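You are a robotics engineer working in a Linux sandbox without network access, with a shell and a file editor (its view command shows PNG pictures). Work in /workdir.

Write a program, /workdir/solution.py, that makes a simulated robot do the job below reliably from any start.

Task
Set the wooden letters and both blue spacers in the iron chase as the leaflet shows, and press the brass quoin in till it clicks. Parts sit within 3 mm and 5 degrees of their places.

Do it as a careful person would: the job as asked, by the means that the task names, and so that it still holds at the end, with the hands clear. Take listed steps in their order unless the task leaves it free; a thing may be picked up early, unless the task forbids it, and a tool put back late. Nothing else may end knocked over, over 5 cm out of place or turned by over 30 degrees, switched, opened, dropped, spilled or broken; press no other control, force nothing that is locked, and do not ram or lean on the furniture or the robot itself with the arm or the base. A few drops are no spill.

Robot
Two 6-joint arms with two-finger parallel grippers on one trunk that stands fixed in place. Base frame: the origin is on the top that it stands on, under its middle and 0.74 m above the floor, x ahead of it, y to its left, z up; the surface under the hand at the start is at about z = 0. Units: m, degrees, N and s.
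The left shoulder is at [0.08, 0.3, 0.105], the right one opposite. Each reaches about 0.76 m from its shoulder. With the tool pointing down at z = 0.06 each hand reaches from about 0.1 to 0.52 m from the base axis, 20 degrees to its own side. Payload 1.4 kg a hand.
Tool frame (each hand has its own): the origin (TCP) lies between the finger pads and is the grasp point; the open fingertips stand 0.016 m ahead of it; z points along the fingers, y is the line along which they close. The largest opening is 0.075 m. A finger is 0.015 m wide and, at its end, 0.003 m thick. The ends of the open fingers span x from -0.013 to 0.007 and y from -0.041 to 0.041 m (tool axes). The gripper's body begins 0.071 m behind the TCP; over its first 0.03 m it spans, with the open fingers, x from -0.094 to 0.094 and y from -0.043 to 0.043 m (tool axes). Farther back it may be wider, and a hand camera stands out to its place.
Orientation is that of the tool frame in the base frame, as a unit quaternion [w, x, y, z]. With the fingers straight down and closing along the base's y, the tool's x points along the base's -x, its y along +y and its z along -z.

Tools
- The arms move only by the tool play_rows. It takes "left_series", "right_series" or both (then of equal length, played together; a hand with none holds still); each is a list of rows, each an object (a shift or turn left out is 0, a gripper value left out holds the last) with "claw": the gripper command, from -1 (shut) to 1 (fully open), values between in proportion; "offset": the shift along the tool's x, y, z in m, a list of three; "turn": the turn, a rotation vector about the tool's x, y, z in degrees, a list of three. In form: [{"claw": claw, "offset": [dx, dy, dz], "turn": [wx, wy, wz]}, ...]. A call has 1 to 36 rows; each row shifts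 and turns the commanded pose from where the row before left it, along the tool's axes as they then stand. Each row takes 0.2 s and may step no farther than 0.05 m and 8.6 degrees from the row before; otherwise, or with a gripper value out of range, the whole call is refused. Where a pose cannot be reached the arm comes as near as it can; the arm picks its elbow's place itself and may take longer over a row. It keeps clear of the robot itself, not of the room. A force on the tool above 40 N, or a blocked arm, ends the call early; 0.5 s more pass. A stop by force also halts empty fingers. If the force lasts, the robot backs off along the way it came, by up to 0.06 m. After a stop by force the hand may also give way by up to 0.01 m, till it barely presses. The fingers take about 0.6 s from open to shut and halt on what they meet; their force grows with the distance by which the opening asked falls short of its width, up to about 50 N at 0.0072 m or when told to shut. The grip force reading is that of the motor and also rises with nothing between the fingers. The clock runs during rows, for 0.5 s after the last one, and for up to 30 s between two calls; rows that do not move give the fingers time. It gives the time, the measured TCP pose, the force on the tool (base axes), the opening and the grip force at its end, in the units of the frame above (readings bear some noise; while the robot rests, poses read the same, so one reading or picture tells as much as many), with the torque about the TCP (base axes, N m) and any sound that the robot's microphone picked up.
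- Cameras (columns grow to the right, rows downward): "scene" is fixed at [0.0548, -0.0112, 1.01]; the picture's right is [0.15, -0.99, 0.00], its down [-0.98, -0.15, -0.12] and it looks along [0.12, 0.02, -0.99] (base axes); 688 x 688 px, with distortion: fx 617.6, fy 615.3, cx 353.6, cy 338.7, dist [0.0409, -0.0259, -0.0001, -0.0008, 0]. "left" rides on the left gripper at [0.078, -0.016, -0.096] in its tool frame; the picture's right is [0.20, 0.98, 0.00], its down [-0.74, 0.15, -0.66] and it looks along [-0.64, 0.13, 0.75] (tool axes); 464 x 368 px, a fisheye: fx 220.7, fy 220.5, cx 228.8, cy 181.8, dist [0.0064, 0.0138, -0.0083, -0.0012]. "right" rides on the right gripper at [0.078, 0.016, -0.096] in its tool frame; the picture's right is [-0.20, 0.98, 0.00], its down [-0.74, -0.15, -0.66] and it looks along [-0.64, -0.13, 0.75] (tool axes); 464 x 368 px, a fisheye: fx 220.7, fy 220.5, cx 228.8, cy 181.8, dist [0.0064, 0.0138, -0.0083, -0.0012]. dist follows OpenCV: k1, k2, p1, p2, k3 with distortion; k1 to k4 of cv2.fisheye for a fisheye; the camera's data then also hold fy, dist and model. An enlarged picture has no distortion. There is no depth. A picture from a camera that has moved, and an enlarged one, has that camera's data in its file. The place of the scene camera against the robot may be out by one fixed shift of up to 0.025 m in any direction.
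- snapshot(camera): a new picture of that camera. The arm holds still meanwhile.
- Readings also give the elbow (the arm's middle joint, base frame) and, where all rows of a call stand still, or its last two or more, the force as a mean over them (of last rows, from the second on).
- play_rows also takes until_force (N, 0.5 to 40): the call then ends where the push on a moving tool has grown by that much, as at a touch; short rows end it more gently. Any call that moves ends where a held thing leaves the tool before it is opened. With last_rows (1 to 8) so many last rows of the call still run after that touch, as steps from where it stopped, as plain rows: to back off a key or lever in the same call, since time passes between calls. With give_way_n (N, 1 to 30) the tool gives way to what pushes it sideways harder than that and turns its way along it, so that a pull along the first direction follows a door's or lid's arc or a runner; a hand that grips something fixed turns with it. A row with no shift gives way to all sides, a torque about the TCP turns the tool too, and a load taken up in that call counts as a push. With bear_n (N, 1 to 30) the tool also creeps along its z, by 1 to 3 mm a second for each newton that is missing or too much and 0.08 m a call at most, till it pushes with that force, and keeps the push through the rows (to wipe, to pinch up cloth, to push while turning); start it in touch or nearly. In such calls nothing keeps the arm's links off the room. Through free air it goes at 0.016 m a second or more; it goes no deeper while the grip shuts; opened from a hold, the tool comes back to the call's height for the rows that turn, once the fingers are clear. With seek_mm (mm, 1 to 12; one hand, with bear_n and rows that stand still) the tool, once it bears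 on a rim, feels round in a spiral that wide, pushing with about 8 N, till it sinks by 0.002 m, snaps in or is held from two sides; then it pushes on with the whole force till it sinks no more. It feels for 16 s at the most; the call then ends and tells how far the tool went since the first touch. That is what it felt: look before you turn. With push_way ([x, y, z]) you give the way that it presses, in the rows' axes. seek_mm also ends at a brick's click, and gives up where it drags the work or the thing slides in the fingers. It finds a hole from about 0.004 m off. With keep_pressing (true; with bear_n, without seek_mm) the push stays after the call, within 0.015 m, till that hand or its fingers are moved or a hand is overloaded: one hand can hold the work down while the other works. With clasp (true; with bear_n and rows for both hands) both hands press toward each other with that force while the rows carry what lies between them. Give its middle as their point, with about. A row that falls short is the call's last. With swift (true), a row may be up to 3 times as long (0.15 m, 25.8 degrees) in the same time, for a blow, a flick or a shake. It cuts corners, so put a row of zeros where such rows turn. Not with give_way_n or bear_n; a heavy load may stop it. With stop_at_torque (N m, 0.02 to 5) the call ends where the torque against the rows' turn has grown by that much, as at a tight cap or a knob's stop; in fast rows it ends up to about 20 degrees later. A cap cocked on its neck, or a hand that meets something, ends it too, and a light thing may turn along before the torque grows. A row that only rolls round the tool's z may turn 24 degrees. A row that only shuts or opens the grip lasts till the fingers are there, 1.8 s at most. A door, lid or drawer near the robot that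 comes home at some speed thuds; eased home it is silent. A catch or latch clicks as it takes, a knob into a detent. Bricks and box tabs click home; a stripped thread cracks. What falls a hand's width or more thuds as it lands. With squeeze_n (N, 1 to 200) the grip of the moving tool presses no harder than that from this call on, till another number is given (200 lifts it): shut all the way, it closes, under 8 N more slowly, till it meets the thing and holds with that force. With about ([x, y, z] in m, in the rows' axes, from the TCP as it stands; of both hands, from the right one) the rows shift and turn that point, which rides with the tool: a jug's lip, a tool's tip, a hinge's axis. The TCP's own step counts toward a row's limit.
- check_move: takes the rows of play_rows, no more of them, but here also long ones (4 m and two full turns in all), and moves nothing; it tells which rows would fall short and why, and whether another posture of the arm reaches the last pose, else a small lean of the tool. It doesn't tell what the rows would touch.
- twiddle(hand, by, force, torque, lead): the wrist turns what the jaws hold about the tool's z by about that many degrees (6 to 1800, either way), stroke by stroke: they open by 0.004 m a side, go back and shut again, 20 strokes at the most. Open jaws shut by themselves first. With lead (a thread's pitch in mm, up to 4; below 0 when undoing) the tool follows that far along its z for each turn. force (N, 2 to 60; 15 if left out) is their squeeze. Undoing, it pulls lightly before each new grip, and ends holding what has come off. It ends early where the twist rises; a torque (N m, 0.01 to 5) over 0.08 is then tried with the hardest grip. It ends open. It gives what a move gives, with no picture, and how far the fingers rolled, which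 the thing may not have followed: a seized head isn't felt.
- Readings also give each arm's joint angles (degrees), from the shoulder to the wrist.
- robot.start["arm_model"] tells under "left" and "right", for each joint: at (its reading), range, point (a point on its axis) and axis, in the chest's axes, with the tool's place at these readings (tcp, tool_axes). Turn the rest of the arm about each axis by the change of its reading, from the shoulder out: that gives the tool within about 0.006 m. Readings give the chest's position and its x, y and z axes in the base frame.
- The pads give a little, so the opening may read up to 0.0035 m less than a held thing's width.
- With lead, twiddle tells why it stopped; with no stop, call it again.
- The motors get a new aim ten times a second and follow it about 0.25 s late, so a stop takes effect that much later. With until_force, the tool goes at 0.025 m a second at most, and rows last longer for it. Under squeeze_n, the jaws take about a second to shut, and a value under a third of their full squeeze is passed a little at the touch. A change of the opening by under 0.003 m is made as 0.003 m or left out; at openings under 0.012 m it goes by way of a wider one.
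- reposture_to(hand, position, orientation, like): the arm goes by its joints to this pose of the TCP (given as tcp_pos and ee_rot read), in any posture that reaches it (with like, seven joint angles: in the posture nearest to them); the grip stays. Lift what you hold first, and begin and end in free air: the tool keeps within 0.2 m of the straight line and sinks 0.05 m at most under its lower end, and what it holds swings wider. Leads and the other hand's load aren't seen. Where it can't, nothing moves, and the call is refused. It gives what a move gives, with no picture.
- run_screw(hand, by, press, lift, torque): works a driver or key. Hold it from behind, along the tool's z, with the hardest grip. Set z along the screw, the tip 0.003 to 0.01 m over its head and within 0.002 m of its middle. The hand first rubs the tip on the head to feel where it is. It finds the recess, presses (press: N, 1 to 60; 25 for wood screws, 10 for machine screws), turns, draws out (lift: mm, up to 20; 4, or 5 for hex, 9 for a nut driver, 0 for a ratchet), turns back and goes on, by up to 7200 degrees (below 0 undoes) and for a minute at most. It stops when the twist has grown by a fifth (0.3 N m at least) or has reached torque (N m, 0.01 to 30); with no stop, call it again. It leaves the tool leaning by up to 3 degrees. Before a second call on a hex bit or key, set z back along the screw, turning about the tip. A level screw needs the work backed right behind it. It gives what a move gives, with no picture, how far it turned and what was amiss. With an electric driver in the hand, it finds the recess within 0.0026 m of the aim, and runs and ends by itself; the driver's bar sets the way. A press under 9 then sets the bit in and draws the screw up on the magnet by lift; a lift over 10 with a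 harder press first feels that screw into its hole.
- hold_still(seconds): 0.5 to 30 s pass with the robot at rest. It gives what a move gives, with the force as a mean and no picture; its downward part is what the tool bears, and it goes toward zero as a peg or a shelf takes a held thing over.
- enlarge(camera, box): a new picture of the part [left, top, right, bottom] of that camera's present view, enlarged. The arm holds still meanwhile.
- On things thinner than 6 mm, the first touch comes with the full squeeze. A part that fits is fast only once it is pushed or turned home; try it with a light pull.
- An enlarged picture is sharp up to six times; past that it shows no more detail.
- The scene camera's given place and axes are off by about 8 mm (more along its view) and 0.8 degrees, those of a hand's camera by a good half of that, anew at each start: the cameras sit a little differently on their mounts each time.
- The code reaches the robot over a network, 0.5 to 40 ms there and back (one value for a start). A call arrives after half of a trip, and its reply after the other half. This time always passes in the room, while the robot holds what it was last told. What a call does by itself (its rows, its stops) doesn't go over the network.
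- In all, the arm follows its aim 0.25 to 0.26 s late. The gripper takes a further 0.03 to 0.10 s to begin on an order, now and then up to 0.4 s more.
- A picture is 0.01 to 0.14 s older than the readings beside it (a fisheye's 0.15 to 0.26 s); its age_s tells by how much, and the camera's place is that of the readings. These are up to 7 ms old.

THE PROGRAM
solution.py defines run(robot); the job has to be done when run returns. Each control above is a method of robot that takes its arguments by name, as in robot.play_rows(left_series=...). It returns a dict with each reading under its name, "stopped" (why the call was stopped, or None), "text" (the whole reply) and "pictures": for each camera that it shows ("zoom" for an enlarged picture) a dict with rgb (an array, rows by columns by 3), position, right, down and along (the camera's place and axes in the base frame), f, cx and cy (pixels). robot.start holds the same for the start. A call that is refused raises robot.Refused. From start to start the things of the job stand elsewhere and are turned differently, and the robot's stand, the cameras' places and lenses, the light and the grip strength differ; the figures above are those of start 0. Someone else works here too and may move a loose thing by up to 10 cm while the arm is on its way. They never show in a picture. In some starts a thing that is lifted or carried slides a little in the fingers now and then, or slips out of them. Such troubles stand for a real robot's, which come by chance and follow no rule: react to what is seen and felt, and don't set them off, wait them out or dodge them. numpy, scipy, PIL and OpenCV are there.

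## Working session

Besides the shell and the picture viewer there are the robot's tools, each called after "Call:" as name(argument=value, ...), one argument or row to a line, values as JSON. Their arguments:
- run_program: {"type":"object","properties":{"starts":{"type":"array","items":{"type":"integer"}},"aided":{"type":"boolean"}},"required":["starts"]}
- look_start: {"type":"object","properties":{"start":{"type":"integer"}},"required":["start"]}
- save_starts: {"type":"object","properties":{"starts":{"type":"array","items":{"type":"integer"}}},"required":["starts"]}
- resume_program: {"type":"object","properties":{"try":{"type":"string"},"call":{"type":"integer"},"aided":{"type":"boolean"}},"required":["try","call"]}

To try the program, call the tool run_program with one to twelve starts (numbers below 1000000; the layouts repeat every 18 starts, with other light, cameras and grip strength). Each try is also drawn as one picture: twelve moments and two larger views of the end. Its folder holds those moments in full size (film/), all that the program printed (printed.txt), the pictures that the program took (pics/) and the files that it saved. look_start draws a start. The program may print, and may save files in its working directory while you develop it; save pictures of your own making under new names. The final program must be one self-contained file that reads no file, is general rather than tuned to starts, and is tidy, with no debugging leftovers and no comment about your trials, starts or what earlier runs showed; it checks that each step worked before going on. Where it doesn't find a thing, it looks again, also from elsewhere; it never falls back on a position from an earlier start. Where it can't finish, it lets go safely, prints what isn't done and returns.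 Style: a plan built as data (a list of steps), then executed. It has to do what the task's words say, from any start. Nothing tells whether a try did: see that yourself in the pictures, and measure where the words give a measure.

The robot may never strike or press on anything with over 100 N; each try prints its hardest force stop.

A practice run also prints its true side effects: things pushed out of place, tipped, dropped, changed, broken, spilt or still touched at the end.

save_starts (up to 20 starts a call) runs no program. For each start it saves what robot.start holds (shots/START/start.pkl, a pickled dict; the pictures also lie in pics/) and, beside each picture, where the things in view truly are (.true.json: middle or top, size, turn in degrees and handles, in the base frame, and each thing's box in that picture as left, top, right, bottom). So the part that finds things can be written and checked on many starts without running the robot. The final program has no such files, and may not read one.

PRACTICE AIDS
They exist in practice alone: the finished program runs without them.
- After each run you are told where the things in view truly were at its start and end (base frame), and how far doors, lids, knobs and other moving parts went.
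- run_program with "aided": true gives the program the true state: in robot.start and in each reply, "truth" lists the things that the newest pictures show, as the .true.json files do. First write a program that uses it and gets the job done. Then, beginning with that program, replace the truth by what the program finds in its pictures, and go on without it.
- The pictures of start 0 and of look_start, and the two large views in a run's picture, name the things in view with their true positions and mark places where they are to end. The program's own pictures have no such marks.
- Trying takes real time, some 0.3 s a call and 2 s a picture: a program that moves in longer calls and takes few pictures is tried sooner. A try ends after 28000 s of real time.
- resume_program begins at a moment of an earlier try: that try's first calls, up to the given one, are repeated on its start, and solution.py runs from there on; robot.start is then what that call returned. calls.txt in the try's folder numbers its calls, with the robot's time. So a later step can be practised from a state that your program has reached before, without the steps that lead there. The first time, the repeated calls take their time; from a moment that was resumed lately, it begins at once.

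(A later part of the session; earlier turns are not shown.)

View /workdir/runs/011_start0/film.png

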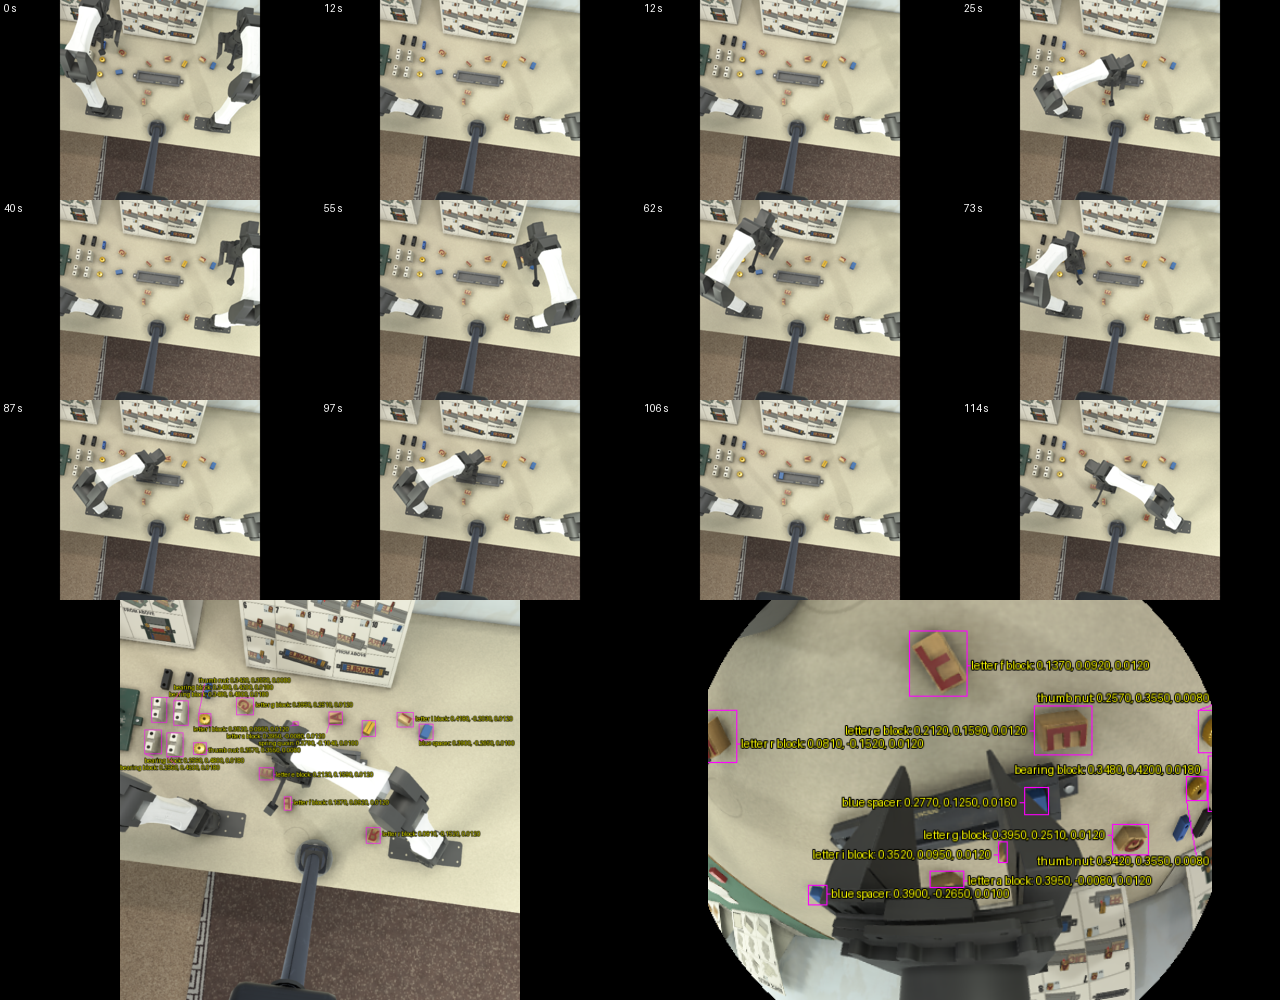

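```bash
cd /workdir && cat build.sh && wc -l src/* dev/* && cat src/a_geometry.py src/b_shapes.py src/c_vision.py
```

```text
#!/bin/bash
# ./build.sh [dev]
cd /workdir
if [ "$1" = dev ]; then
  cat src/[a-y]_*.py > dev/full.py
  cat dev/full.py dev/z_debug.py | sed 's/^    def call(\*\*k):/&/' > solution.py
else cat src/[a-y]_*.py > solution.py; fi
python3 -c "exec(open('solution.py').read())"
    68 src/a_geometry.py
   195 src/b_shapes.py
   203 src/c_vision.py
   179 src/d_arm.py
   191 src/e_bench.py
   165 src/f_plan.py
   163 src/g_job.py
    54 dev/base.py
    56 dev/bundle.py
     2 dev/cal.pkl
  4902 dev/d9.pkl
  1164 dev/full.py
    18 dev/lib.py
    43 dev/meas1.py
    42 dev/meas2.py
     5 dev/mounts.pkl
   669 dev/sets.pkl
    29 dev/t1.py
    14 dev/t10.py
    29 dev/t11.py
    17 dev/t12.py
    12 dev/t2.py
    21 dev/t3.py
    16 dev/t4.py
    49 dev/t5.py
    50 dev/t6.py
    12 dev/t7.py
    52 dev/t8.py
    13 dev/t9.py
    49 dev/z_debug.py
    22 dev/z_survey.py
  8504 total
"""Sets FRAGILE in the iron chase, as the leaflet shows, and locks it with the quoin."""
from dataclasses import dataclass
from itertools import product

import cv2
import numpy as np
from scipy.spatial.transform import Rotation

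MM = 0.001
DEG = np.pi / 180
UP = np.array([0.0, 0.0, 1.0])


# ------------------------------------------------------------------ poses

def pose(position=(0, 0, 0), turn=(0, 0, 0)):
    """A 4 x 4 pose from a position and a rotation vector or matrix."""
    turn = np.asarray(turn, float)
    T = np.eye(4)
    T[:3, :3] = turn if turn.ndim == 2 else cv2.Rodrigues(turn)[0]
    T[:3, 3] = position
    return T


def flat(x, y, yaw, z=0.0):
    return pose((x, y, z), (0, 0, yaw))


def nudge(v):
    """The pose of six numbers: a shift, then a rotation vector."""
    return pose(v[:3], v[3:6])


def inv(T):
    return pose(-T[:3, :3].T @ T[:3, 3], T[:3, :3].T)


def apply(T, points):
    return np.asarray(points, float) @ T[:3, :3].T + T[:3, 3]


def rotvec(R):
    return Rotation.from_matrix(R[:3, :3]).as_rotvec()


def gap(A, B):
    """Shift and turn from pose A to pose B, along the axes they are given in."""
    return np.r_[B[:3, 3] - A[:3, 3], rotvec(B[:3, :3] @ A[:3, :3].T)]


def yaw_of(T):
    return np.arctan2(T[1, 0] - T[0, 1], T[0, 0] + T[1, 1])


def raised(T, height):
    return pose((0, 0, height)) @ T


def wrap(angle):
    return (angle + np.pi) % (2 * np.pi) - np.pi


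def spread(*sigmas):
    return np.diag(np.square(np.hstack(sigmas)))


norm = np.linalg.norm


# ------------------------------------------------------------------ what the things look like

LIGHT, RED, WARM = range(3)                  # the colour cues that edges are sought in
LENGTH, BODY, RELIEF = 36 * MM, 20 * MM, 2.8 * MM
CHASE_HALF = np.array([120.9, 30.3]) * MM    # outside, half length and half width
WELL_HALF = np.array([108.9, 18.3]) * MM     # inside
FLOOR, RIM = 4 * MM, 15.4 * MM               # heights over the table
TIP = 16 * MM                                # fingertips ahead of the TCP

ROW = ["spacer", "E", "L", "I", "G", "A", "R", "F", "spacer", "quoin"]     # as the leaflet shows it

# Outlines of the mirrored letters in mm, x and y in turn; a second list is a hole.
GLYPHS = {
    "E": [[-8.3, 15.4, -8.3, 10.5, 4.4, 10.5, 4.4, 2.7, -7.4, 2.7, -7.4, -2.3, 4.4, -2.3,
           4.4, -10.5, -9.1, -10.5, -9.1, -15.4, 9.1, -15.4, 9.1, 15.4]],
    "L": [[8.1, 15.4, 3.5, 15.4, 3.5, -10.5, -8.1, -10.5, -8.1, -15.4, 8.1, -15.4]],
    "I": [[-3.4, 15.4, -3.4, -15.4, 3.4, -15.4, 3.4, 15.4]],
    "G": [[-2.3, 15.4, -5.0, 14.8, -8.2, 13.0, -10.1, 10.7, -11.3, 7.8, -6.9, 6.1, -4.7, 9.2,
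           -2.2, 10.4, 1.0, 10.5, 3.9, 9.1, 5.9, 6.3, 6.7, 3.5, 6.9, -1.9, 6.1, -5.7, 4.4, -8.6,
           2.0, -10.2, -1.6, -10.6, -4.3, -10.0, -7.2, -8.1, -7.2, -3.8, -1.5, -3.8, -1.5, 0.7,
           -11.9, 0.7, -11.9, -10.2, -10.1, -12.1, -6.3, -14.3, -2.8, -15.3, 1.3, -15.4,
           3.8, -14.9, 7.4, -12.9, 9.8, -9.8, 10.9, -7.3, 11.7, -3.4, 11.9, 0.3, 11.3, 6.1,
           9.1, 10.9, 7.0, 13.1, 4.4, 14.6, 1.0, 15.4]],
    "A": [[-3.1, 15.4, -12.8, -15.4, -7.5, -15.4, -5.1, -7.6, 5.1, -7.6, 7.5, -15.4,
           12.8, -15.4, 3.1, 15.4], [0.0, 10.2, 3.7, -2.6, -3.7, -2.6]],
    "R": [[-5.7, 14.5, -8.7, 11.8, -9.7, 9.1, -10.0, 6.2, -9.6, 3.1, -7.4, -0.9, -4.8, -2.6,
           -11.0, -15.4, -5.5, -15.4, -0.1, -3.7, 5.9, -3.7, 5.9, -15.4, 10.7, -15.4, 10.7, 15.4,
           -2.8, 15.4], [-4.2, 9.1, -1.4, 10.5, 5.8, 10.5, 5.8, 1.3, -1.5, 1.3, -3.4, 2.0,
                         -4.7, 3.7, -5.0, 6.5]],
    "F": [[-7.4, 15.4, -7.4, 10.5, 3.1, 10.5, 3.1, 0.9, -7.1, 0.9, -7.1, -4.1, 3.1, -4.1,
           3.1, -15.4, 7.4, -15.4, 7.4, 15.4]],
}
WIDTHS = {"spacer": 22.0 * MM, "quoin": 20.0 * MM, "E": 21.7 * MM, "L": 19.7 * MM, "I": 11.8 * MM,
          "G": 27.2 * MM, "A": 29.4 * MM, "R": 25.2 * MM, "F": 18.3 * MM}


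class Edges:
    """Points on edges. Each row: place, step along the edge, the normals of its two faces,
    the way out of the shape, a cue and that cue's contrast (inside less outside)."""

    def __init__(self, rows):
        self.rows = np.asarray(rows, float).reshape(-1, 17)
        self.at, self.step, self.face_a, self.face_b, self.out = np.split(self.rows[:, :15], 5, 1)
        self.cue, self.contrast = self.rows[:, 15].astype(int), self.rows[:, 16]

    def __len__(self):
        return len(self.rows)

    def __getitem__(self, which):
        return Edges(self.rows[which])

    def moved(self, T):
        rows = self.rows.copy()
        rows[:, :15] = (rows[:, :15].reshape(-1, 3) @ T[:3, :3].T).reshape(-1, 15)
        rows[:, :3] += T[:3, 3]
        return Edges(rows)


def joined(edge_sets):
    return Edges(np.vstack([np.empty((0, 17))] + [e.rows for e in edge_sets]))


def line_edges(a, b, face_a, face_b, out, look, pitch):
    count = max(1, round(norm(b - a) / pitch))
    step = (b - a) / count
    return Edges([np.r_[a + (i + 0.5) * step, step, face_a, face_b, out, look] for i in range(count)])


def solid_moved(solid, T, grown=0.0):
    """A convex solid is a list of planes: outward normal, then distance."""
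    normals = solid[:, :3] @ T[:3, :3].T
    return np.c_[normals, solid[:, 3] + normals @ T[:3, 3] + grown]


@dataclass
class Shape:
    edges: Edges
    solids: list

    def moved(self, T, grown=0.0):
        return Shape(self.edges.moved(T), [solid_moved(solid, T, grown) for solid in self.solids])

    def __add__(self, other):
        return Shape(joined([self.edges, other.edges]), self.solids + other.solids)


NOTHING = Shape(joined([]), [])


def frustum(foot, head, look=(LIGHT, -0.5), pitch=2 * MM):
    """The body between two level rectangles, each given as (x from, x to, y from, y to, z)."""
    corners = np.array([[[r[i], r[2 + j], r[4]] for i, j in np.ndindex(2, 2)] for r in (foot, head)])
    corners = corners.reshape(2, 2, 2, 3)
    planes, sets = np.zeros((3, 2, 4)), []
    for axis, side in np.ndindex(3, 2):
        a, b, c, d = corners.take(side, axis).reshape(4, 3)
        normal = np.cross(d - a, c - b)
        normal *= np.sign(normal @ (a - corners.mean((0, 1, 2)))) / norm(normal)
        planes[axis, side] = *normal, normal @ a
    for (i, j), (side_i, side_j) in product([(0, 1), (0, 2), (1, 2)], np.ndindex(2, 2)):
        face_a, face_b = planes[i, side_i, :3], planes[j, side_j, :3]
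        sets.append(line_edges(*corners.take(side_j, j).take(side_i, i), face_a, face_b,
                               face_a + face_b, look, pitch))
    return Shape(joined(sets), [planes.reshape(6, 4)])


def box(low, high, *how):
    span = low[0], high[0], low[1], high[1]
    return frustum((*span, low[2]), (*span, high[2]), *how)


def paint(outline, z, look, pitch=1.5 * MM):
    """A level outline that runs anticlockwise round the paint."""
    corners = np.c_[outline, np.full(len(outline), z)]
    return Shape(joined(line_edges(a, b, UP, UP, np.cross(b - a, UP) / norm(b - a), look, pitch)
                        for a, b in zip(corners, np.roll(corners, -1, 0))), [])


def rectangle(half_x, half_y):
    return np.array([[-1, -1], [1, -1], [1, 1], [-1, 1]]) * [half_x, half_y]


def part_shape(kind):
    """A part's frame stands in the middle of its foot; y points to the top of the letter."""
    half = np.array([WIDTHS[kind], LENGTH]) / 2 - 0.2 * MM     # the edges are rounded
    look = {"spacer": (WARM, -0.5), "quoin": (WARM, 0.4)}.get(kind, (WARM, 0.2))
    shape = box((*-half, 0), (*half, BODY), look)
    if kind == "quoin":
        shape += paint(rectangle(0.8 * MM, 16 * MM), BODY, (LIGHT, -0.4))
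    for outline in GLYPHS.get(kind, []):
        shape += paint(np.reshape(outline, (-1, 2)) * MM, BODY + RELIEF, (RED, 0.3))
    return shape


def chase_shape():
    """The chase's frame stands in its middle; x runs from the first spacer to the quoin.
    The edges of its foot are left out, as they are lost in its shadow."""
    (a, b), (c, d), iron = CHASE_HALF, WELL_HALF, (LIGHT, -0.4)
    circle = np.linspace(0, 2 * np.pi, 12, endpoint=False)
    bolt = np.c_[np.cos(circle), np.sin(circle)] * 4.4 * MM + [a + 12 * MM, 0]
    half = box((a - 5 * MM, -12 * MM, 0), (a + 22 * MM, 12 * MM, 5.2 * MM), iron)
    half += paint(bolt, 8.2 * MM, (LIGHT, 0.4))
    half.solids += box((-a, d, 0), (a, b, RIM)).solids + box((c, -b, 0), (a, b, RIM)).solids
    shape = (half + half.moved(flat(0, 0, np.pi))
             + Shape(box((-a, -b, 0), (a, b, RIM), iron, 3 * MM).edges, box((-a, -b, 0), (a, b, FLOOR)).solids)
             + paint(rectangle(a, b), RIM, (WARM, -0.12), 6 * MM)
             + paint(rectangle(c + 1.2 * MM, d + 1.2 * MM), RIM, (LIGHT, -0.15), 4 * MM))
    return Shape(shape.edges[shape.edges.at[:, 2] > 5 * MM], shape.solids)


# Cuts through one finger of the shut gripper, in the tool frame: x from, x to, y from, y to, z.
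FINGER_CUTS = np.array([[-4.7, 7.0, -0.3, 2.8, 16.0], [-29.9, 6.9, 1.0, 7.5, -10.6],
                        [-47.1, 7.4, 2.0, 16.1, -32.0], [-70.0, 8.0, 2.0, 32.0, -71.0]]) * MM


def finger_shape(side):
    cuts = FINGER_CUTS * [1, 1, side, side, 1]
    shape = sum((frustum(a, b, pitch=1.3 * MM) for a, b in zip(cuts, cuts[1:])), NOTHING)
    edges = shape.edges
    lengthwise = (edges.step[:, 2] != 0) & (edges.at[:, 2] > cuts[2, 4])
    return Shape(edges[lengthwise | (edges.at[:, 2] > TIP - 0.1 * MM)], shape.solids)


SHAPES = {kind: part_shape(kind) for kind in WIDTHS} | {"chase": chase_shape()}
FINGERS = {side: finger_shape(side) for side in (1, -1)}
ONE_WAY = set(GLYPHS) - {"I"}                # these don't look the same after half a turn
HOUSING = box((-0.094, -0.06, -0.17), (0.012, 0.06, -0.066))


def gripper_shape(opening):
    """The fingers, and the housing as a thing that hides others."""
    return sum((finger.moved(pose((0, side * opening / 2, 0))) for side, finger in FINGERS.items()),
               Shape(NOTHING.edges, HOUSING.solids))


@dataclass(eq=False)
class Part:
    kind: str
    pose: np.ndarray
    match: float = 1.0      # how well it fitted the picture it was last seen in

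    @property
    def shape(self):
        return SHAPES[self.kind].moved(self.pose)

    @property
    def corners(self):
        top = BODY + RELIEF * (self.kind in GLYPHS)
        half = WIDTHS[self.kind] / 2, LENGTH / 2
        return apply(self.pose, [(*xy, z) for xy in rectangle(*half) for z in (0, top)])

    @property
    def middle(self):
        return self.corners.mean(0)

# ------------------------------------------------------------------ fitting shapes to pictures

def sample(image, uv):
    """The image's values at pixel positions of any shape (..., 2)."""
    points = uv.reshape(-1, 2).astype(np.float32)
    padded = np.zeros((-(-len(points) // 1024) * 1024, 2), np.float32)
    padded[:len(points)] = points
    values = cv2.remap(image, padded.reshape(-1, 1024, 2), None, cv2.INTER_LINEAR,
                       borderMode=cv2.BORDER_REPLICATE)
    return values.reshape(len(padded), -1)[:len(points)].reshape(*uv.shape[:-1], -1)


class View:
    """One picture, with its lens and its colour cues."""

    def __init__(self, picture):
        self.picture = picture
        self.rgb = np.ascontiguousarray(picture["rgb"])
        self.size = np.array(self.rgb.shape[1::-1])
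        self.f = np.array([picture["f"], picture.get("fy", picture["f"])])
        self.centre = np.array([picture["cx"], picture["cy"]])
        axes = np.column_stack([picture[axis] for axis in ("right", "down", "along")])
        self.given = pose(picture["position"], Rotation.from_matrix(axes).as_matrix())
        soft = cv2.GaussianBlur(self.rgb.astype(np.float32), (0, 0), 0.7) + 12
        r, g, b = np.log(soft).transpose(2, 0, 1)
        grey = soft.mean(2)
        self.cues = np.dstack([grey / cv2.GaussianBlur(grey, (0, 0), 12), r - 1.6 * g + 0.6 * b, r - b])
        self.slopes = {}

    def project(self, points):
        """Pixels of points in the camera's frame."""
        xy, z = points[:, :2], np.maximum(points[:, 2:], 1e-4)
        model, k = self.picture.get("model"), self.picture.get("dist")
        if model == "fisheye":
            r = np.maximum(norm(xy, axis=1, keepdims=True), 1e-9)
            angle = np.arctan2(r, z)
            xy = xy / r * angle * np.polyval([*k[::-1], 1], angle ** 2)
        elif model:
            r2 = np.minimum(np.square(xy / z).sum(1, keepdims=True), 1)
            xy = xy / z * np.polyval([k[4], k[1], k[0], 1], r2)
        else:
            xy = xy / z
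        return xy * self.f + self.centre

    def covers(self, points, margin=4):
        uv = self.project(points)
        return (((uv > margin) & (uv < self.size - 1 - margin)).all(1)
                & (points[:, 2] > 0.52 * norm(points, axis=1)))

    def slope(self, blur):
        """Steps in each cue across columns and rows, as seen under a blur."""
        if blur not in self.slopes:
            soft = cv2.GaussianBlur(self.cues, (0, 0), blur)
            self.slopes[blur] = [np.dstack(np.gradient(soft[..., cue])[::-1]) * np.float32(2.5 * blur + 1)
                                 for cue in range(3)]
        return self.slopes[blur]


def hidden(points, eye, solids):
    """Which of the points have one of the solids between them and the eye."""
    blocked = np.zeros(len(points), bool)
    for solid in solids:
        rate = (points - eye) @ solid[:, :3].T
        t = (solid[:, 3] - solid[:, :3] @ eye) / np.where(np.abs(rate) < 1e-12, 1e-12, rate)
        enter = np.where(rate < 0, t, 0).max(1)
        blocked |= enter < np.where(rate < 0, 1, t).min(1, initial=1)
    return blocked


def in_sight(view, edges, camera, solids):
    """Which edge points are paint or silhouette that the camera can see."""
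    eye = camera[:3, 3]
    ray = eye - edges.at
    ray /= norm(ray, axis=1, keepdims=True)
    a, b = (edges.face_a * ray).sum(1), (edges.face_b * ray).sum(1)
    painted = (edges.face_a == edges.face_b).all(1)
    seen = np.where(painted, a > 0.25, a * b < 0) & view.covers(apply(inv(camera), edges.at))
    beside = edges.at[seen] + edges.out[seen] * 0.7 * MM + ray[seen] * MM
    seen[seen] = ~hidden(beside, eye, solids)
    return seen


@dataclass
class Fit:
    x: np.ndarray           # the numbers that were sought
    cov: np.ndarray
    match: np.ndarray       # for each edge point, how well it lies on an edge of the picture
    weight: np.ndarray

    def quality(self, which=slice(None)):
        return (self.match[which] @ self.weight[which]) / max(self.weight[which].sum(), 1e-6)


def linearised(view, edges, place, x):
    """Pixels of the edge points, their outward normals, weights and change with each number."""
    T = place(x)
    uv = view.project(apply(T, edges.at))
    along = view.project(apply(T, edges.at + edges.step)) - uv
    length = np.maximum(norm(along, axis=1), 1e-6)
    normal = along[:, ::-1] * [1, -1] / length[:, None]
    outward = view.project(apply(T, edges.at + edges.out * 1e-4)) - uv
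    normal *= np.sign((normal * outward).sum(1))[:, None]
    change = np.stack([(view.project(apply(place(x + d), edges.at)) - uv) / 1e-5
                       for d in np.eye(len(x)) * 1e-5], 2)
    return uv, normal, np.minimum(length / 3, 1), change


def edge_scores(view, edges, lines, steps, blur):
    """How well the edges lie on those of the blurred picture after each of many steps."""
    uv, normal, weight, change = lines
    slope, score = view.slope(int(np.clip(2 ** round(np.log2(blur)), 1, 8))), np.zeros(len(steps))
    for cue in np.unique(edges.cue):
        k = edges.cue == cue
        found = sample(slope[cue], uv[k] + np.moveaxis(change[k] @ steps.T, 2, 0))
        score += np.clip(-(found * normal[k]).sum(2) / edges.contrast[k], -0.2, 1) @ weight[k]
    return score / weight.sum()


def search(view, edges, place, cov, count=1500):
    """Finds the edges from far off: ever tighter random guesses on an ever sharper picture."""
    rng = np.random.default_rng(0)
    edges = edges[rng.permutation(len(edges))[:220]]
    x, scatter, information = np.zeros(len(cov)), cov * 1.5, np.linalg.inv(cov)
    for _ in range(9):
        lines = linearised(view, edges, place, x)
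        across = np.einsum("nu,nuk->nk", lines[1], lines[3])
        doubt = np.sqrt(np.einsum("nk,kl,nl->n", across, scatter, across).mean())
        if doubt < 1.2:
            break
        steps = rng.multivariate_normal(x * 0, scatter, count, check_valid="ignore")
        steps[0] = 0
        guesses = x + steps
        score = edge_scores(view, edges, lines, steps, doubt / 3)
        score -= 0.004 * np.einsum("gk,kl,gl->g", guesses, information, guesses)
        best = guesses[np.argsort(-score)[:count // 50]]
        x = best[0]
        scatter = (best - x).T @ (best - x) / len(best) * 0.7 + 0.03 * scatter
    return x


def fit(view, edges, place, cov, x=None):
    """Fits the numbers x, whose prior is (0, cov), so that the edges lie on those of the picture.
    place(x) takes the edges into the camera's frame."""
    if len(edges) < 8:
        return Fit(np.zeros(len(cov)), cov, np.zeros(len(edges)), np.zeros(len(edges)))
    x = search(view, edges, place, cov) if x is None else np.array(x, float)
    prior, each = np.linalg.inv(cov), np.arange(len(edges))
    for reach in 6, 4, 3, 2, 1.5, 1.5:
        uv, normal, weight, change = linearised(view, edges, place, x)
        offsets = np.arange(-2 * reach - 2, 2 * reach + 2.5) / 2
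        profile = sample(view.cues, uv[:, None] + normal[:, None] * offsets[:, None])[each, :, edges.cue]
        step = (profile[:, :-4] - profile[:, 4:]) * 1.5 / edges.contrast[:, None]
        offsets = offsets[2:-2]
        peak = (step[:, 1:-1] >= step[:, :-2]) & (step[:, 1:-1] > step[:, 2:])
        appeal = peak * np.clip(step[:, 1:-1], 0, 2) * np.exp(-(offsets[1:-1] / reach) ** 2)
        k = appeal.argmax(1) + 1
        before, top, after = step[each, k - 1], step[each, k], step[each, k + 1]
        found = offsets[k] + np.clip(0.25 * (after - before) / np.maximum(2 * top - before - after, 1e-6), -1, 1)
        strength = np.clip((top - 0.25) / 0.5, 0, 1) * (appeal.max(1) > 0)
        across = np.einsum("nu,nuk->nk", normal, change)
        dx = x * 0
        for _ in range(4):
            match = strength / (1 + ((found - across @ dx) / (0.5 * reach)) ** 2) ** 2
            weighted = across.T * (match * weight)
            information = weighted @ across + prior
            dx = np.linalg.solve(information, weighted @ found - prior @ x)
        x = x + dx
    return Fit(x, np.linalg.inv(information), strength * (np.abs(found - across @ dx) < 1.0), weight)


def fit_part(view, camera, part, sigmas, solids=()):
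    """Fits a part's shift and turn, along the axes it is given in. Gives the part and the match."""
    shape, middle = SHAPES[part.kind], pose(apply(part.pose, (0, 0, BODY / 2)))
    free = np.diag(sigmas)[:, np.nonzero(sigmas)[0]]

    def place(x):
        return middle @ nudge(free @ x) @ inv(middle) @ part.pose

    x, to_camera = None, inv(camera)
    for _ in range(2):
        T = part.pose if x is None else place(x)
        moved = shape.moved(T)
        edges = shape.edges[in_sight(view, moved.edges, camera, moved.solids + list(solids))]
        result = fit(view, edges, lambda x: to_camera @ place(x), np.eye(free.shape[1]), x)
        x = result.x
    return Part(part.kind, place(x), result.quality())


def sweep(view, camera, kind, rest, centre, radius):
    """Tries a part at every yaw near a place. Gives the best score and the part as it then lies."""
    shape, best = SHAPES[kind], (-1.0, None)
    shifts = np.mgrid[-radius:radius + 1e-6:1.5 * MM, -radius:radius + 1e-6:1.5 * MM].reshape(2, -1).T
    blur = view.f[0] * MM / norm(camera[:3, 3] - (*centre, 0))
    for yaw in np.arange(0, 360 if kind in ONE_WAY else 180, 7.5) * DEG:
        T = flat(*centre, yaw) @ rest
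        edges = shape.edges[in_sight(view, shape.edges, inv(T) @ camera, [])]
        if len(edges) > 20:
            lines = linearised(view, edges, lambda x: inv(camera) @ pose((*x, 0)) @ T, np.zeros(2))
            score = edge_scores(view, edges, lines, shifts, blur)
            if score.max() > best[0]:
                best = score.max(), Part(kind, pose((*shifts[score.argmax()], 0)) @ T)
    return best
```

```bash
cd /workdir && cat src/d_arm.py src/e_bench.py
```

```text
# ------------------------------------------------------------------ the arms

class Trouble(Exception):
    """A step did not go as planned, so the bench has to be looked over again."""


JOINTS = [0, 1, 3, 4, 5, 6]                                         # the third reading is no joint
FRICTION = np.array([0.42, 1.12, 0.92, 0.55, 0.6, 0.62]) * DEG      # a motor trails its aim by this
BACKLASH = np.array([0.23, 0.08, 0.02, 0.06, 0.08, 0.07]) * DEG     # and its link trails it by this
PASSING = np.array([0.15, 0.1, 0.1, 0.25, 0.2, 0.15]) * DEG         # errors that change with posture
READY = np.array([0, 5, 92, 72, 90, 0]) * DEG
PARKED = READY - [70 * DEG, 0, 0, 0, 0, 0]
WIDEST = 0.075


class Arm:
    """One arm. Its errors against the map are learnt from what its camera sees:
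    the base's shift and turn, the tool's shift, and lasting and passing joint offsets."""

    def __init__(self, robot, side):
        start = robot.start
        model = start["arm_model"][side]
        chest = pose(start["chest position"], np.transpose(start["chest axes"]))
        self.robot, self.side = robot, side
        self.zero = np.radians(model["at"])[JOINTS]
        self.low, self.high = np.radians(model["range"])[JOINTS].T + np.outer([1, -1], FRICTION + 0.6 * DEG)
        self.points = apply(chest, model["point"])[JOINTS]
        self.axes = np.array(model["axis"])[JOINTS] @ chest[:3, :3].T
        self.axes /= norm(self.axes, axis=1, keepdims=True)
        self.home = chest @ pose(model["tcp"], Rotation.from_matrix(np.transpose(model["tool_axes"])).as_matrix())
        stand = box((-0.036, -0.1, 0), (0.036, 0.1, 0.02)) + box((-0.045, -0.045, 0), (0.06, 0.045, 0.14))
        self.base_solids = stand.moved(flat(*self.points[0, :2], 0)).solids
        self.errors = np.zeros(21)
        self.cov = spread([12 * MM] * 2, 3 * MM, [0.7 * DEG] * 3, [1.2 * MM] * 3,
                          [0.4 * DEG] * 3, [1.6 * DEG] * 3, PASSING)
        self.links = self.zero
        self.note(start)
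        self.mount = inv(self.read) @ View(start["pictures"][side]).given
        self.aim = None         # the joints last commanded; None where the robot has set its own aim
        self.held = None        # the part in the fingers, with its pose in the tool frame

    def note(self, reply):
        """Takes in the readings of a reply."""
        w, x, y, z = reply[self.side + "_ee_rot"]
        self.read = pose(reply[self.side + "_tcp_pos"], Rotation.from_quat([x, y, z, w]).as_matrix())
        self.opening = reply[self.side + "_width"]
        self.motors = np.radians(reply[self.side + "_joint angles"])[JOINTS]
        links = np.clip(self.links, self.motors - BACKLASH, self.motors + BACKLASH)
        kept = 0.92 * np.exp(-norm(links - self.links))
        fading = np.r_[np.ones(15), np.full(6, kept)]
        self.links, self.errors = links, self.errors * fading
        self.cov = self.cov * np.outer(fading, fading) + spread(np.zeros(15), PASSING) * (1 - kept ** 2)
        return reply

    def chain(self, q):
        """The tool's pose as the robot reckons it, and its change with each joint."""
        T, lines = np.eye(4), []
        for point, axis, angle in zip(self.points, self.axes, q - self.zero):
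            lines.append((T[:3, :3] @ point + T[:3, 3], T[:3, :3] @ axis))
            R = cv2.Rodrigues(axis * angle)[0]
            T = T @ pose(point - R @ point, R)
        T = T @ self.home
        points, axes = np.transpose(lines, (1, 0, 2))
        return T, np.vstack([np.cross(axes, T[:3, 3] - points).T, axes.T])

    def tool_at(self, q, errors=None):
        e = self.errors if errors is None else errors
        return nudge(e[:6]) @ self.chain(q + e[9:15] + e[15:])[0] @ pose(e[6:9])

    @property
    def tool(self):
        return self.tool_at(self.links)

    @property
    def camera(self):
        return self.tool @ self.mount

    def solve(self, goal):
        """Joints that put the tool at the goal; at a joint's limit the tool leans instead.
        Also tells whether the goal is met."""
        e = self.errors
        goal = inv(nudge(e[:6])) @ goal @ pose(-e[6:9])
        q, offsets = READY.copy(), e[9:15] + e[15:]
        reach = goal[:3, 3] - self.points[0]
        q[0] = np.sign(self.axes[0, 2]) * np.arctan2(reach[1], reach[0])
        T, J = self.chain(q)
        q[5] = gap(T, goal)[3:] @ J[3:, 5]
        weights = np.array([1, 1, 1, 0.04, 0.04, 0.04])
        for _ in range(25):
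            q = np.clip(q, self.low, self.high)
            T, J = self.chain(q + offsets)
            miss, free = gap(T, goal) * weights, np.ones(6, bool)
            for _ in range(2):
                A = J * weights[:, None] * free
                step = np.linalg.solve(A.T @ A + 1e-6 * np.eye(6), A.T @ miss)
                free &= np.where(step > 0, q < self.high, q > self.low)
            if np.abs(step).max() < 1e-4:
                break
            q = q + step * min(1, 0.5 / np.abs(step).max())
        return np.clip(q, self.low, self.high), norm(miss) < 0.2 * MM

    def take_aim(self):
        """Sets the robot's aim to where the arm stands, so that it is known again."""
        T = self.chain(self.motors)[0]
        x, y, z, w = Rotation.from_matrix(T[:3, :3]).as_quat().tolist()
        self.aim = self.motors
        self.note(self.robot.reposture_to(hand=self.side, position=T[:3, 3].tolist(), orientation=[w, x, y, z],
                                          like=np.degrees(np.insert(self.motors, 2, 0)).tolist()))

    def play(self, rows, **options):
        for first in range(0, len(rows), 36):
            reply = self.note(self.robot.play_rows(**{self.side + "_series": rows[first:first + 36]}, **options))
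            if reply["stopped"]:
                self.aim = None
                raise Trouble(f"the {self.side} arm stopped: {reply['stopped']}")
        return reply

    def glide(self, q, pace=0.04):
        """Moves straight in joint space. Friction and backlash are taken up first."""
        if self.aim is None:
            self.take_aim()
        way = (q - self.links) * (np.abs(q - self.links) > 0.06 * DEG)
        first = np.where(way != 0, self.links + np.sign(way) * (FRICTION + BACKLASH), self.aim)
        tenths = [self.chain(first + way * t)[0] for t in np.linspace(0, 1, 11)]
        steps = np.array([gap(a, b) for a, b in zip(tenths, tenths[1:])])
        count = int(10 * max(norm(steps[:, :3], axis=1).max() / pace, norm(steps[:, 3:], axis=1).max() / (8 * DEG)))
        speed = np.r_[0, 1 / 3, 2 / 3, np.ones(max(count - 1, 0)), 2 / 3, 1 / 3]
        path = [self.chain(q)[0] for q in [self.aim, *first + np.outer(np.cumsum(speed) / speed.sum(), way)]]
        steps = [inv(a) @ b for a, b in zip(path, path[1:])]
        self.aim = first + way
        return self.play([{"offset": T[:3, 3].tolist(), "turn": np.degrees(rotvec(T)).tolist()} for T in steps] + [{}])

    def go(self, goal, pace=0.04):
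        return self.glide(self.solve(goal)[0], pace)

    def open(self, width):
        self.play([{"claw": float(np.clip(2 * width / WIDEST - 1, -1, 1))}, {}])

    def calibrate(self):
        """Finds how the camera sits on the hand from the outline of the fingers."""
        view = View(self.robot.enlarge(camera=self.side, box=[132, 90, 332, 290])["pictures"]["zoom"])
        given, fingers, x = self.mount, gripper_shape(self.opening).edges, None
        for _ in range(2):
            edges = fingers[in_sight(view, fingers, given if x is None else given @ nudge(x), HOUSING.solids)]
            result = fit(view, edges, lambda x: inv(given @ nudge(x)), spread([5 * MM] * 3, [0.6 * DEG] * 3), x)
            x = result.x
        if result.quality() > 0.7:
            self.mount = given @ nudge(x)
        return result.quality() > 0.7

    def own_solids(self):
        """What rides on the hand and hides things from its camera, in the tool frame."""
        held = self.held.shape.solids if self.held else []
        return [solid_moved(solid, np.eye(4), 1.5 * MM) for solid in gripper_shape(self.opening).solids + held]

    def locate(self, view, things):
        """Learns from a picture of known things where the hand truly is. Gives the match."""
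        camera = self.camera
        near = sum((t.shape for t in things if norm(t.pose[:3, 3] - camera[:3, 3]) < 0.4), NOTHING)
        moves = [inv(camera) @ self.tool_at(self.links, self.errors + d) @ self.mount for d in np.eye(21) * 1e-4]
        H = np.transpose([np.r_[T[:3, 3], rotvec(T)] for T in moves]) / 1e-4
        prior, own, x = H @ self.cov @ H.T, self.own_solids(), None
        for _ in range(2):
            guess = camera if x is None else camera @ nudge(x)
            solids = near.solids + [solid_moved(solid, guess @ inv(self.mount)) for solid in own]
            edges = near.edges[in_sight(view, near.edges, guess, solids)]
            result = fit(view, edges, lambda x: inv(camera @ nudge(x)), prior, x)
            x = result.x
        if result.quality() > 0.4:
            gain = self.cov @ H.T @ np.linalg.inv(prior)
            self.errors = self.errors + gain @ x
            self.cov = self.cov - gain @ (prior - result.cov) @ gain.T
        return result.quality()

    def look(self, things):
        view = View(self.robot.snapshot(camera=self.side)["pictures"][self.side])
        return view, self.locate(view, things)


# ------------------------------------------------------------------ the map of the bench

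CELL = 2 * MM
GRID = np.mgrid[-0.02:0.62:CELL, -0.54:0.54:CELL].transpose(1, 2, 0)
CLUTTER_HEIGHT = 0.038
ON_TABLE = np.array([2 * MM, 2 * MM, 0, 0, 0, 4 * DEG])    # the doubt about a part that stands on the table


def disc(diameter):
    cells = int(diameter / CELL) | 1
    return cv2.getStructuringElement(cv2.MORPH_ELLIPSE, (cells, cells))


def grown(mask, by):
    return cv2.dilate(mask.astype(np.uint8), disc(2 * by)) > 0


class TopView:
    """A picture drawn anew as seen from straight above, with what is not bare table in it."""

    def __init__(self, view, camera):
        self.view, self.camera = view, camera
        points = apply(inv(camera), np.c_[GRID.reshape(-1, 2), np.full(GRID[..., 0].size, BODY / 2)])
        uv = view.project(points).reshape(GRID.shape)
        self.seen = view.covers(points).reshape(GRID.shape[:2])
        middle = self.seen & (np.abs(GRID - (0.25, 0)) < (0.2, 0.25)).all(2)
        cues, rgb = sample(view.cues, uv), sample(view.rgb, uv) + np.float32(1)
        self.cues = cues - np.median(cues[middle], 0)
        self.bright = rgb.max(2) / np.median(rgb.max(2)[middle])
        self.warm = self.seen & ((self.cues[..., WARM] > 0.14) | (self.cues[..., RED] > 0.12))
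        self.blue = self.seen & (self.cues[..., WARM] < -0.6)
        lines = cv2.morphologyEx(self.bright, cv2.MORPH_BLACKHAT, disc(10 * MM)) > 0.15
        self.cluttered = self.seen & (lines | self.warm | (self.cues[..., WARM] < -0.14) | (self.bright < 0.62))

    def outline(self, corners):
        """The cells that a convex thing covers."""
        eye, mask = self.camera[:3, 3], np.zeros(self.seen.shape, np.uint8)
        points = eye + (corners - eye) * (BODY / 2 - eye[2]) / (corners - eye)[:, 2:]
        cells = np.round((points[:, :2] - GRID[0, 0]) / CELL)[:, ::-1].astype(np.int32)
        return cv2.fillConvexPoly(mask, cv2.convexHull(cells), 1) > 0

    def blobs(self, explained):
        """Patches in the colours of the parts, nearest first, each with the kinds it may be."""
        found = []
        for mask, kinds in (self.blue, ["spacer"]), (self.warm, ["quoin", *GLYPHS]):
            mask = cv2.morphologyEx((mask & ~explained).astype(np.uint8), cv2.MORPH_CLOSE, disc(10 * MM))
            count, labels = cv2.connectedComponents(cv2.morphologyEx(mask, cv2.MORPH_OPEN, disc(6 * MM)))
            found += [(labels == i, kinds) for i in range(1, count)]
        found = [blob for blob in found if 140e-6 < blob[0].sum() * CELL ** 2 < 5000e-6]
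        return sorted(found, key=lambda blob: GRID[blob[0]][:, 0].mean())

    def dark_bar(self):
        """The pose of the patch that is most like the chase: long, dark and with light table round it."""
        dark = np.float32(np.clip(4 * (0.95 - self.bright), 0, 1) * self.seen)
        offsets, best = np.mgrid[-0.15:0.151:CELL, -0.15:0.151:CELL].transpose(1, 2, 0), (-1.0, None)
        for yaw in np.arange(-180, 0, 5) * DEG:
            beyond = (np.abs(offsets @ flat(0, 0, yaw)[:2, :2]) - CHASE_HALF).max(2)
            inside, ring = beyond < 0, (beyond > 2 * MM) & (beyond < 20 * MM)
            score = cv2.filter2D(dark, -1, inside / inside.sum() - ring / ring.sum())
            if score.max() > best[0]:
                best = score.max(), flat(*GRID.reshape(-1, 2)[score.argmax()], yaw)
        return best[1]


def identify(view, camera, cells, kinds):
    """The parts that a patch of table may be, best first."""
    centre = cells.mean(0)
    radius = np.clip(np.ptp(cells, axis=0).max() / 2 - 16 * MM, 4.5 * MM, 30 * MM)
    tried = sorted((sweep(view, camera, kind, np.eye(4), centre, radius) for kind in kinds), key=lambda t: -t[0])
    parts = [fit_part(view, camera, part, ON_TABLE) for _, part in tried[:3] if part]
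    return sorted(parts, key=lambda part: -part.match)


class Bench:
    """What stands where. The map's frame is the base frame as the scene camera sees it."""

    def __init__(self, robot):
        self.robot = robot
        self.lift = 0.0         # how much higher the scene camera is than it says
        self.chase = None
        self.row = {}           # the parts that stand in the chase, by their place in the row
        self.loose = []
        self.top = None

    @property
    def things(self):
        return [self.chase, *self.row.values(), *self.loose]

    def zoom(self, points):
        """An enlarged scene picture round the points, and its camera."""
        view, camera = self.top.view, self.top.camera
        uv = view.project(apply(inv(camera), points))
        half = int(max(np.ptp(uv, axis=0).max() / 2 + 8, view.size.min() / 12 + 1))
        u, v = np.clip((uv.min(0) + uv.max(0)) / 2, half, view.size - half).astype(int).tolist()
        view = View(self.robot.enlarge(camera="scene", box=[u - half, v - half, u + half, v + half])["pictures"]["zoom"])
        return view, raised(view.given, self.lift)

    def overview(self):
        view = View(self.robot.snapshot(camera="scene")["pictures"]["scene"])
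        self.top = TopView(view, raised(view.given, self.lift))

    def find_chase(self):
        """Its known size also tells how high the scene camera is. Its front rail bears a label."""
        self.overview()
        guess = self.top.dark_bar()
        view, camera = self.zoom(apply(guess, np.c_[rectangle(0.15, 0.04), np.zeros(4)]))
        chase = fit_part(view, camera, Part("chase", guess), [6 * MM, 6 * MM, 15 * MM, 0, 0, 3 * DEG])
        if chase.match < 0.5:
            raise Trouble("the chase was not found")
        label = np.mgrid[-0.015:0.015:0.5 * MM, 0.022:0.027:0.5 * MM, RIM:1].reshape(3, -1).T
        back, front = (sample(view.cues, view.project(apply(inv(camera) @ chase.pose, label * (1, side, 1))))[:, LIGHT]
                       for side in (1, -1))
        self.lift -= chase.pose[2, 3]
        self.chase = Part("chase", flat(*chase.pose[:2, 3], yaw_of(chase.pose) + np.pi * (back.std() > 2 * front.std())))
        self.top = None

    def lacks(self, kind):
        return sum(part.kind == kind for part in self.things) < ROW.count(kind)

    def survey(self):
        """Looks the table over. Only what has changed since the last time is looked at closely."""
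        before = self.top
        self.overview()
        top = self.top
        changed = top.seen
        if before:
            changed = np.abs(cv2.GaussianBlur(top.cues - before.cues, (0, 0), 1)[..., RED:]).max(2) > 0.08
        self.loose = [part for part in self.loose if not (changed & top.outline(part.corners)).any()]
        self.check_row()
        zooms = []
        for mask, kinds in top.blobs(self.explained(2 * MM)):
            if (mask & changed).any() and any(map(self.lacks, kinds)):
                points = np.c_[GRID[mask].mean(0) + rectangle(0.035, 0.035), np.zeros(4)]
                close = [(view, camera) for view, camera in zooms if view.covers(apply(inv(camera), points)).all()]
                zooms += [] if close else [self.zoom(points)]
                self.enter(identify(*(close or zooms)[-1], GRID[mask], kinds))
        self.map_clutter()

    def check_row(self):
        """Measures the parts in the chase anew, and strikes off those that are not there."""
        if self.row:
            view, camera = self.zoom(np.vstack([part.corners for part in self.row.values()]))
            for index, part in list(self.row.items()):
                others = sum((t.shape for t in (self.chase, *self.row.values()) if t is not part), NOTHING)
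                self.row[index] = fit_part(view, camera, part, ON_TABLE, others.solids)
                x, y = (inv(self.chase.pose) @ self.row[index].pose)[:2, 3]
                if self.row[index].match < 0.4 or abs(y) > 1.5 * MM:
                    del self.row[index]

    def along(self, part):
        """Where along the chase a part stands."""
        return (inv(self.chase.pose) @ part.pose)[0, 3]

    def room(self, index):
        """From where to where the chase is free for that place in the row."""
        before = [self.along(p) + WIDTHS[p.kind] / 2 for i, p in self.row.items() if i < index]
        after = [self.along(p) - WIDTHS[p.kind] / 2 for i, p in self.row.items() if i > index]
        return max(before, default=-WELL_HALF[0]), min(after, default=WELL_HALF[0])

    def seat(self, x, turn=0.0):
        return self.chase.pose @ flat(x, 0, turn, FLOOR)

    def map_clutter(self):
        """Notes how far each cell is from things that are no part of the job, and where the leaflets stand."""
        chase = self.top.outline(self.chase.shape.edges.at)
        clutter = self.top.cluttered & ~self.explained(10 * MM) & ~grown(chase, 12 * MM)
        self.free = cv2.distanceTransform(np.uint8(~clutter), cv2.DIST_L2, 5) * CELL
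        far = clutter & (GRID[..., 0] > 0.4)
        _, labels, boxes, _ = cv2.connectedComponentsWithStats(np.uint8(grown(far, 4 * MM)))
        leaflets = far & (boxes[:, 2:4].max(1) * CELL > 0.1)[labels]
        self.foot = cv2.erode(np.where(leaflets, GRID[..., 0], 1).min(0), np.ones(15)).ravel()

    def leeway(self, points):
        """How far the points stay from clutter and from the leaflets, which lean back by 30 degrees."""
        i, j = np.clip(np.round((points[:, :2] - GRID[0, 0]) / CELL), 0, np.subtract(self.free.shape, 1)).astype(int).T
        clutter = np.maximum(self.free[i, j] - 2 * MM, points[:, 2] - CLUTTER_HEIGHT)
        return min(clutter.min(), (self.foot[j] + 0.58 * points[:, 2] - points[:, 0]).min() * 0.87)

    def enter(self, candidates):
        for part in candidates:
            if part.match > 0.5 and self.lacks(part.kind):
                self.loose.append(part)
                return

    def explained(self, margin):
        mask = np.zeros(self.top.seen.shape, bool)
        for part in self.things[1:]:
            mask |= self.top.outline(part.corners)
        return grown(mask, margin)
```

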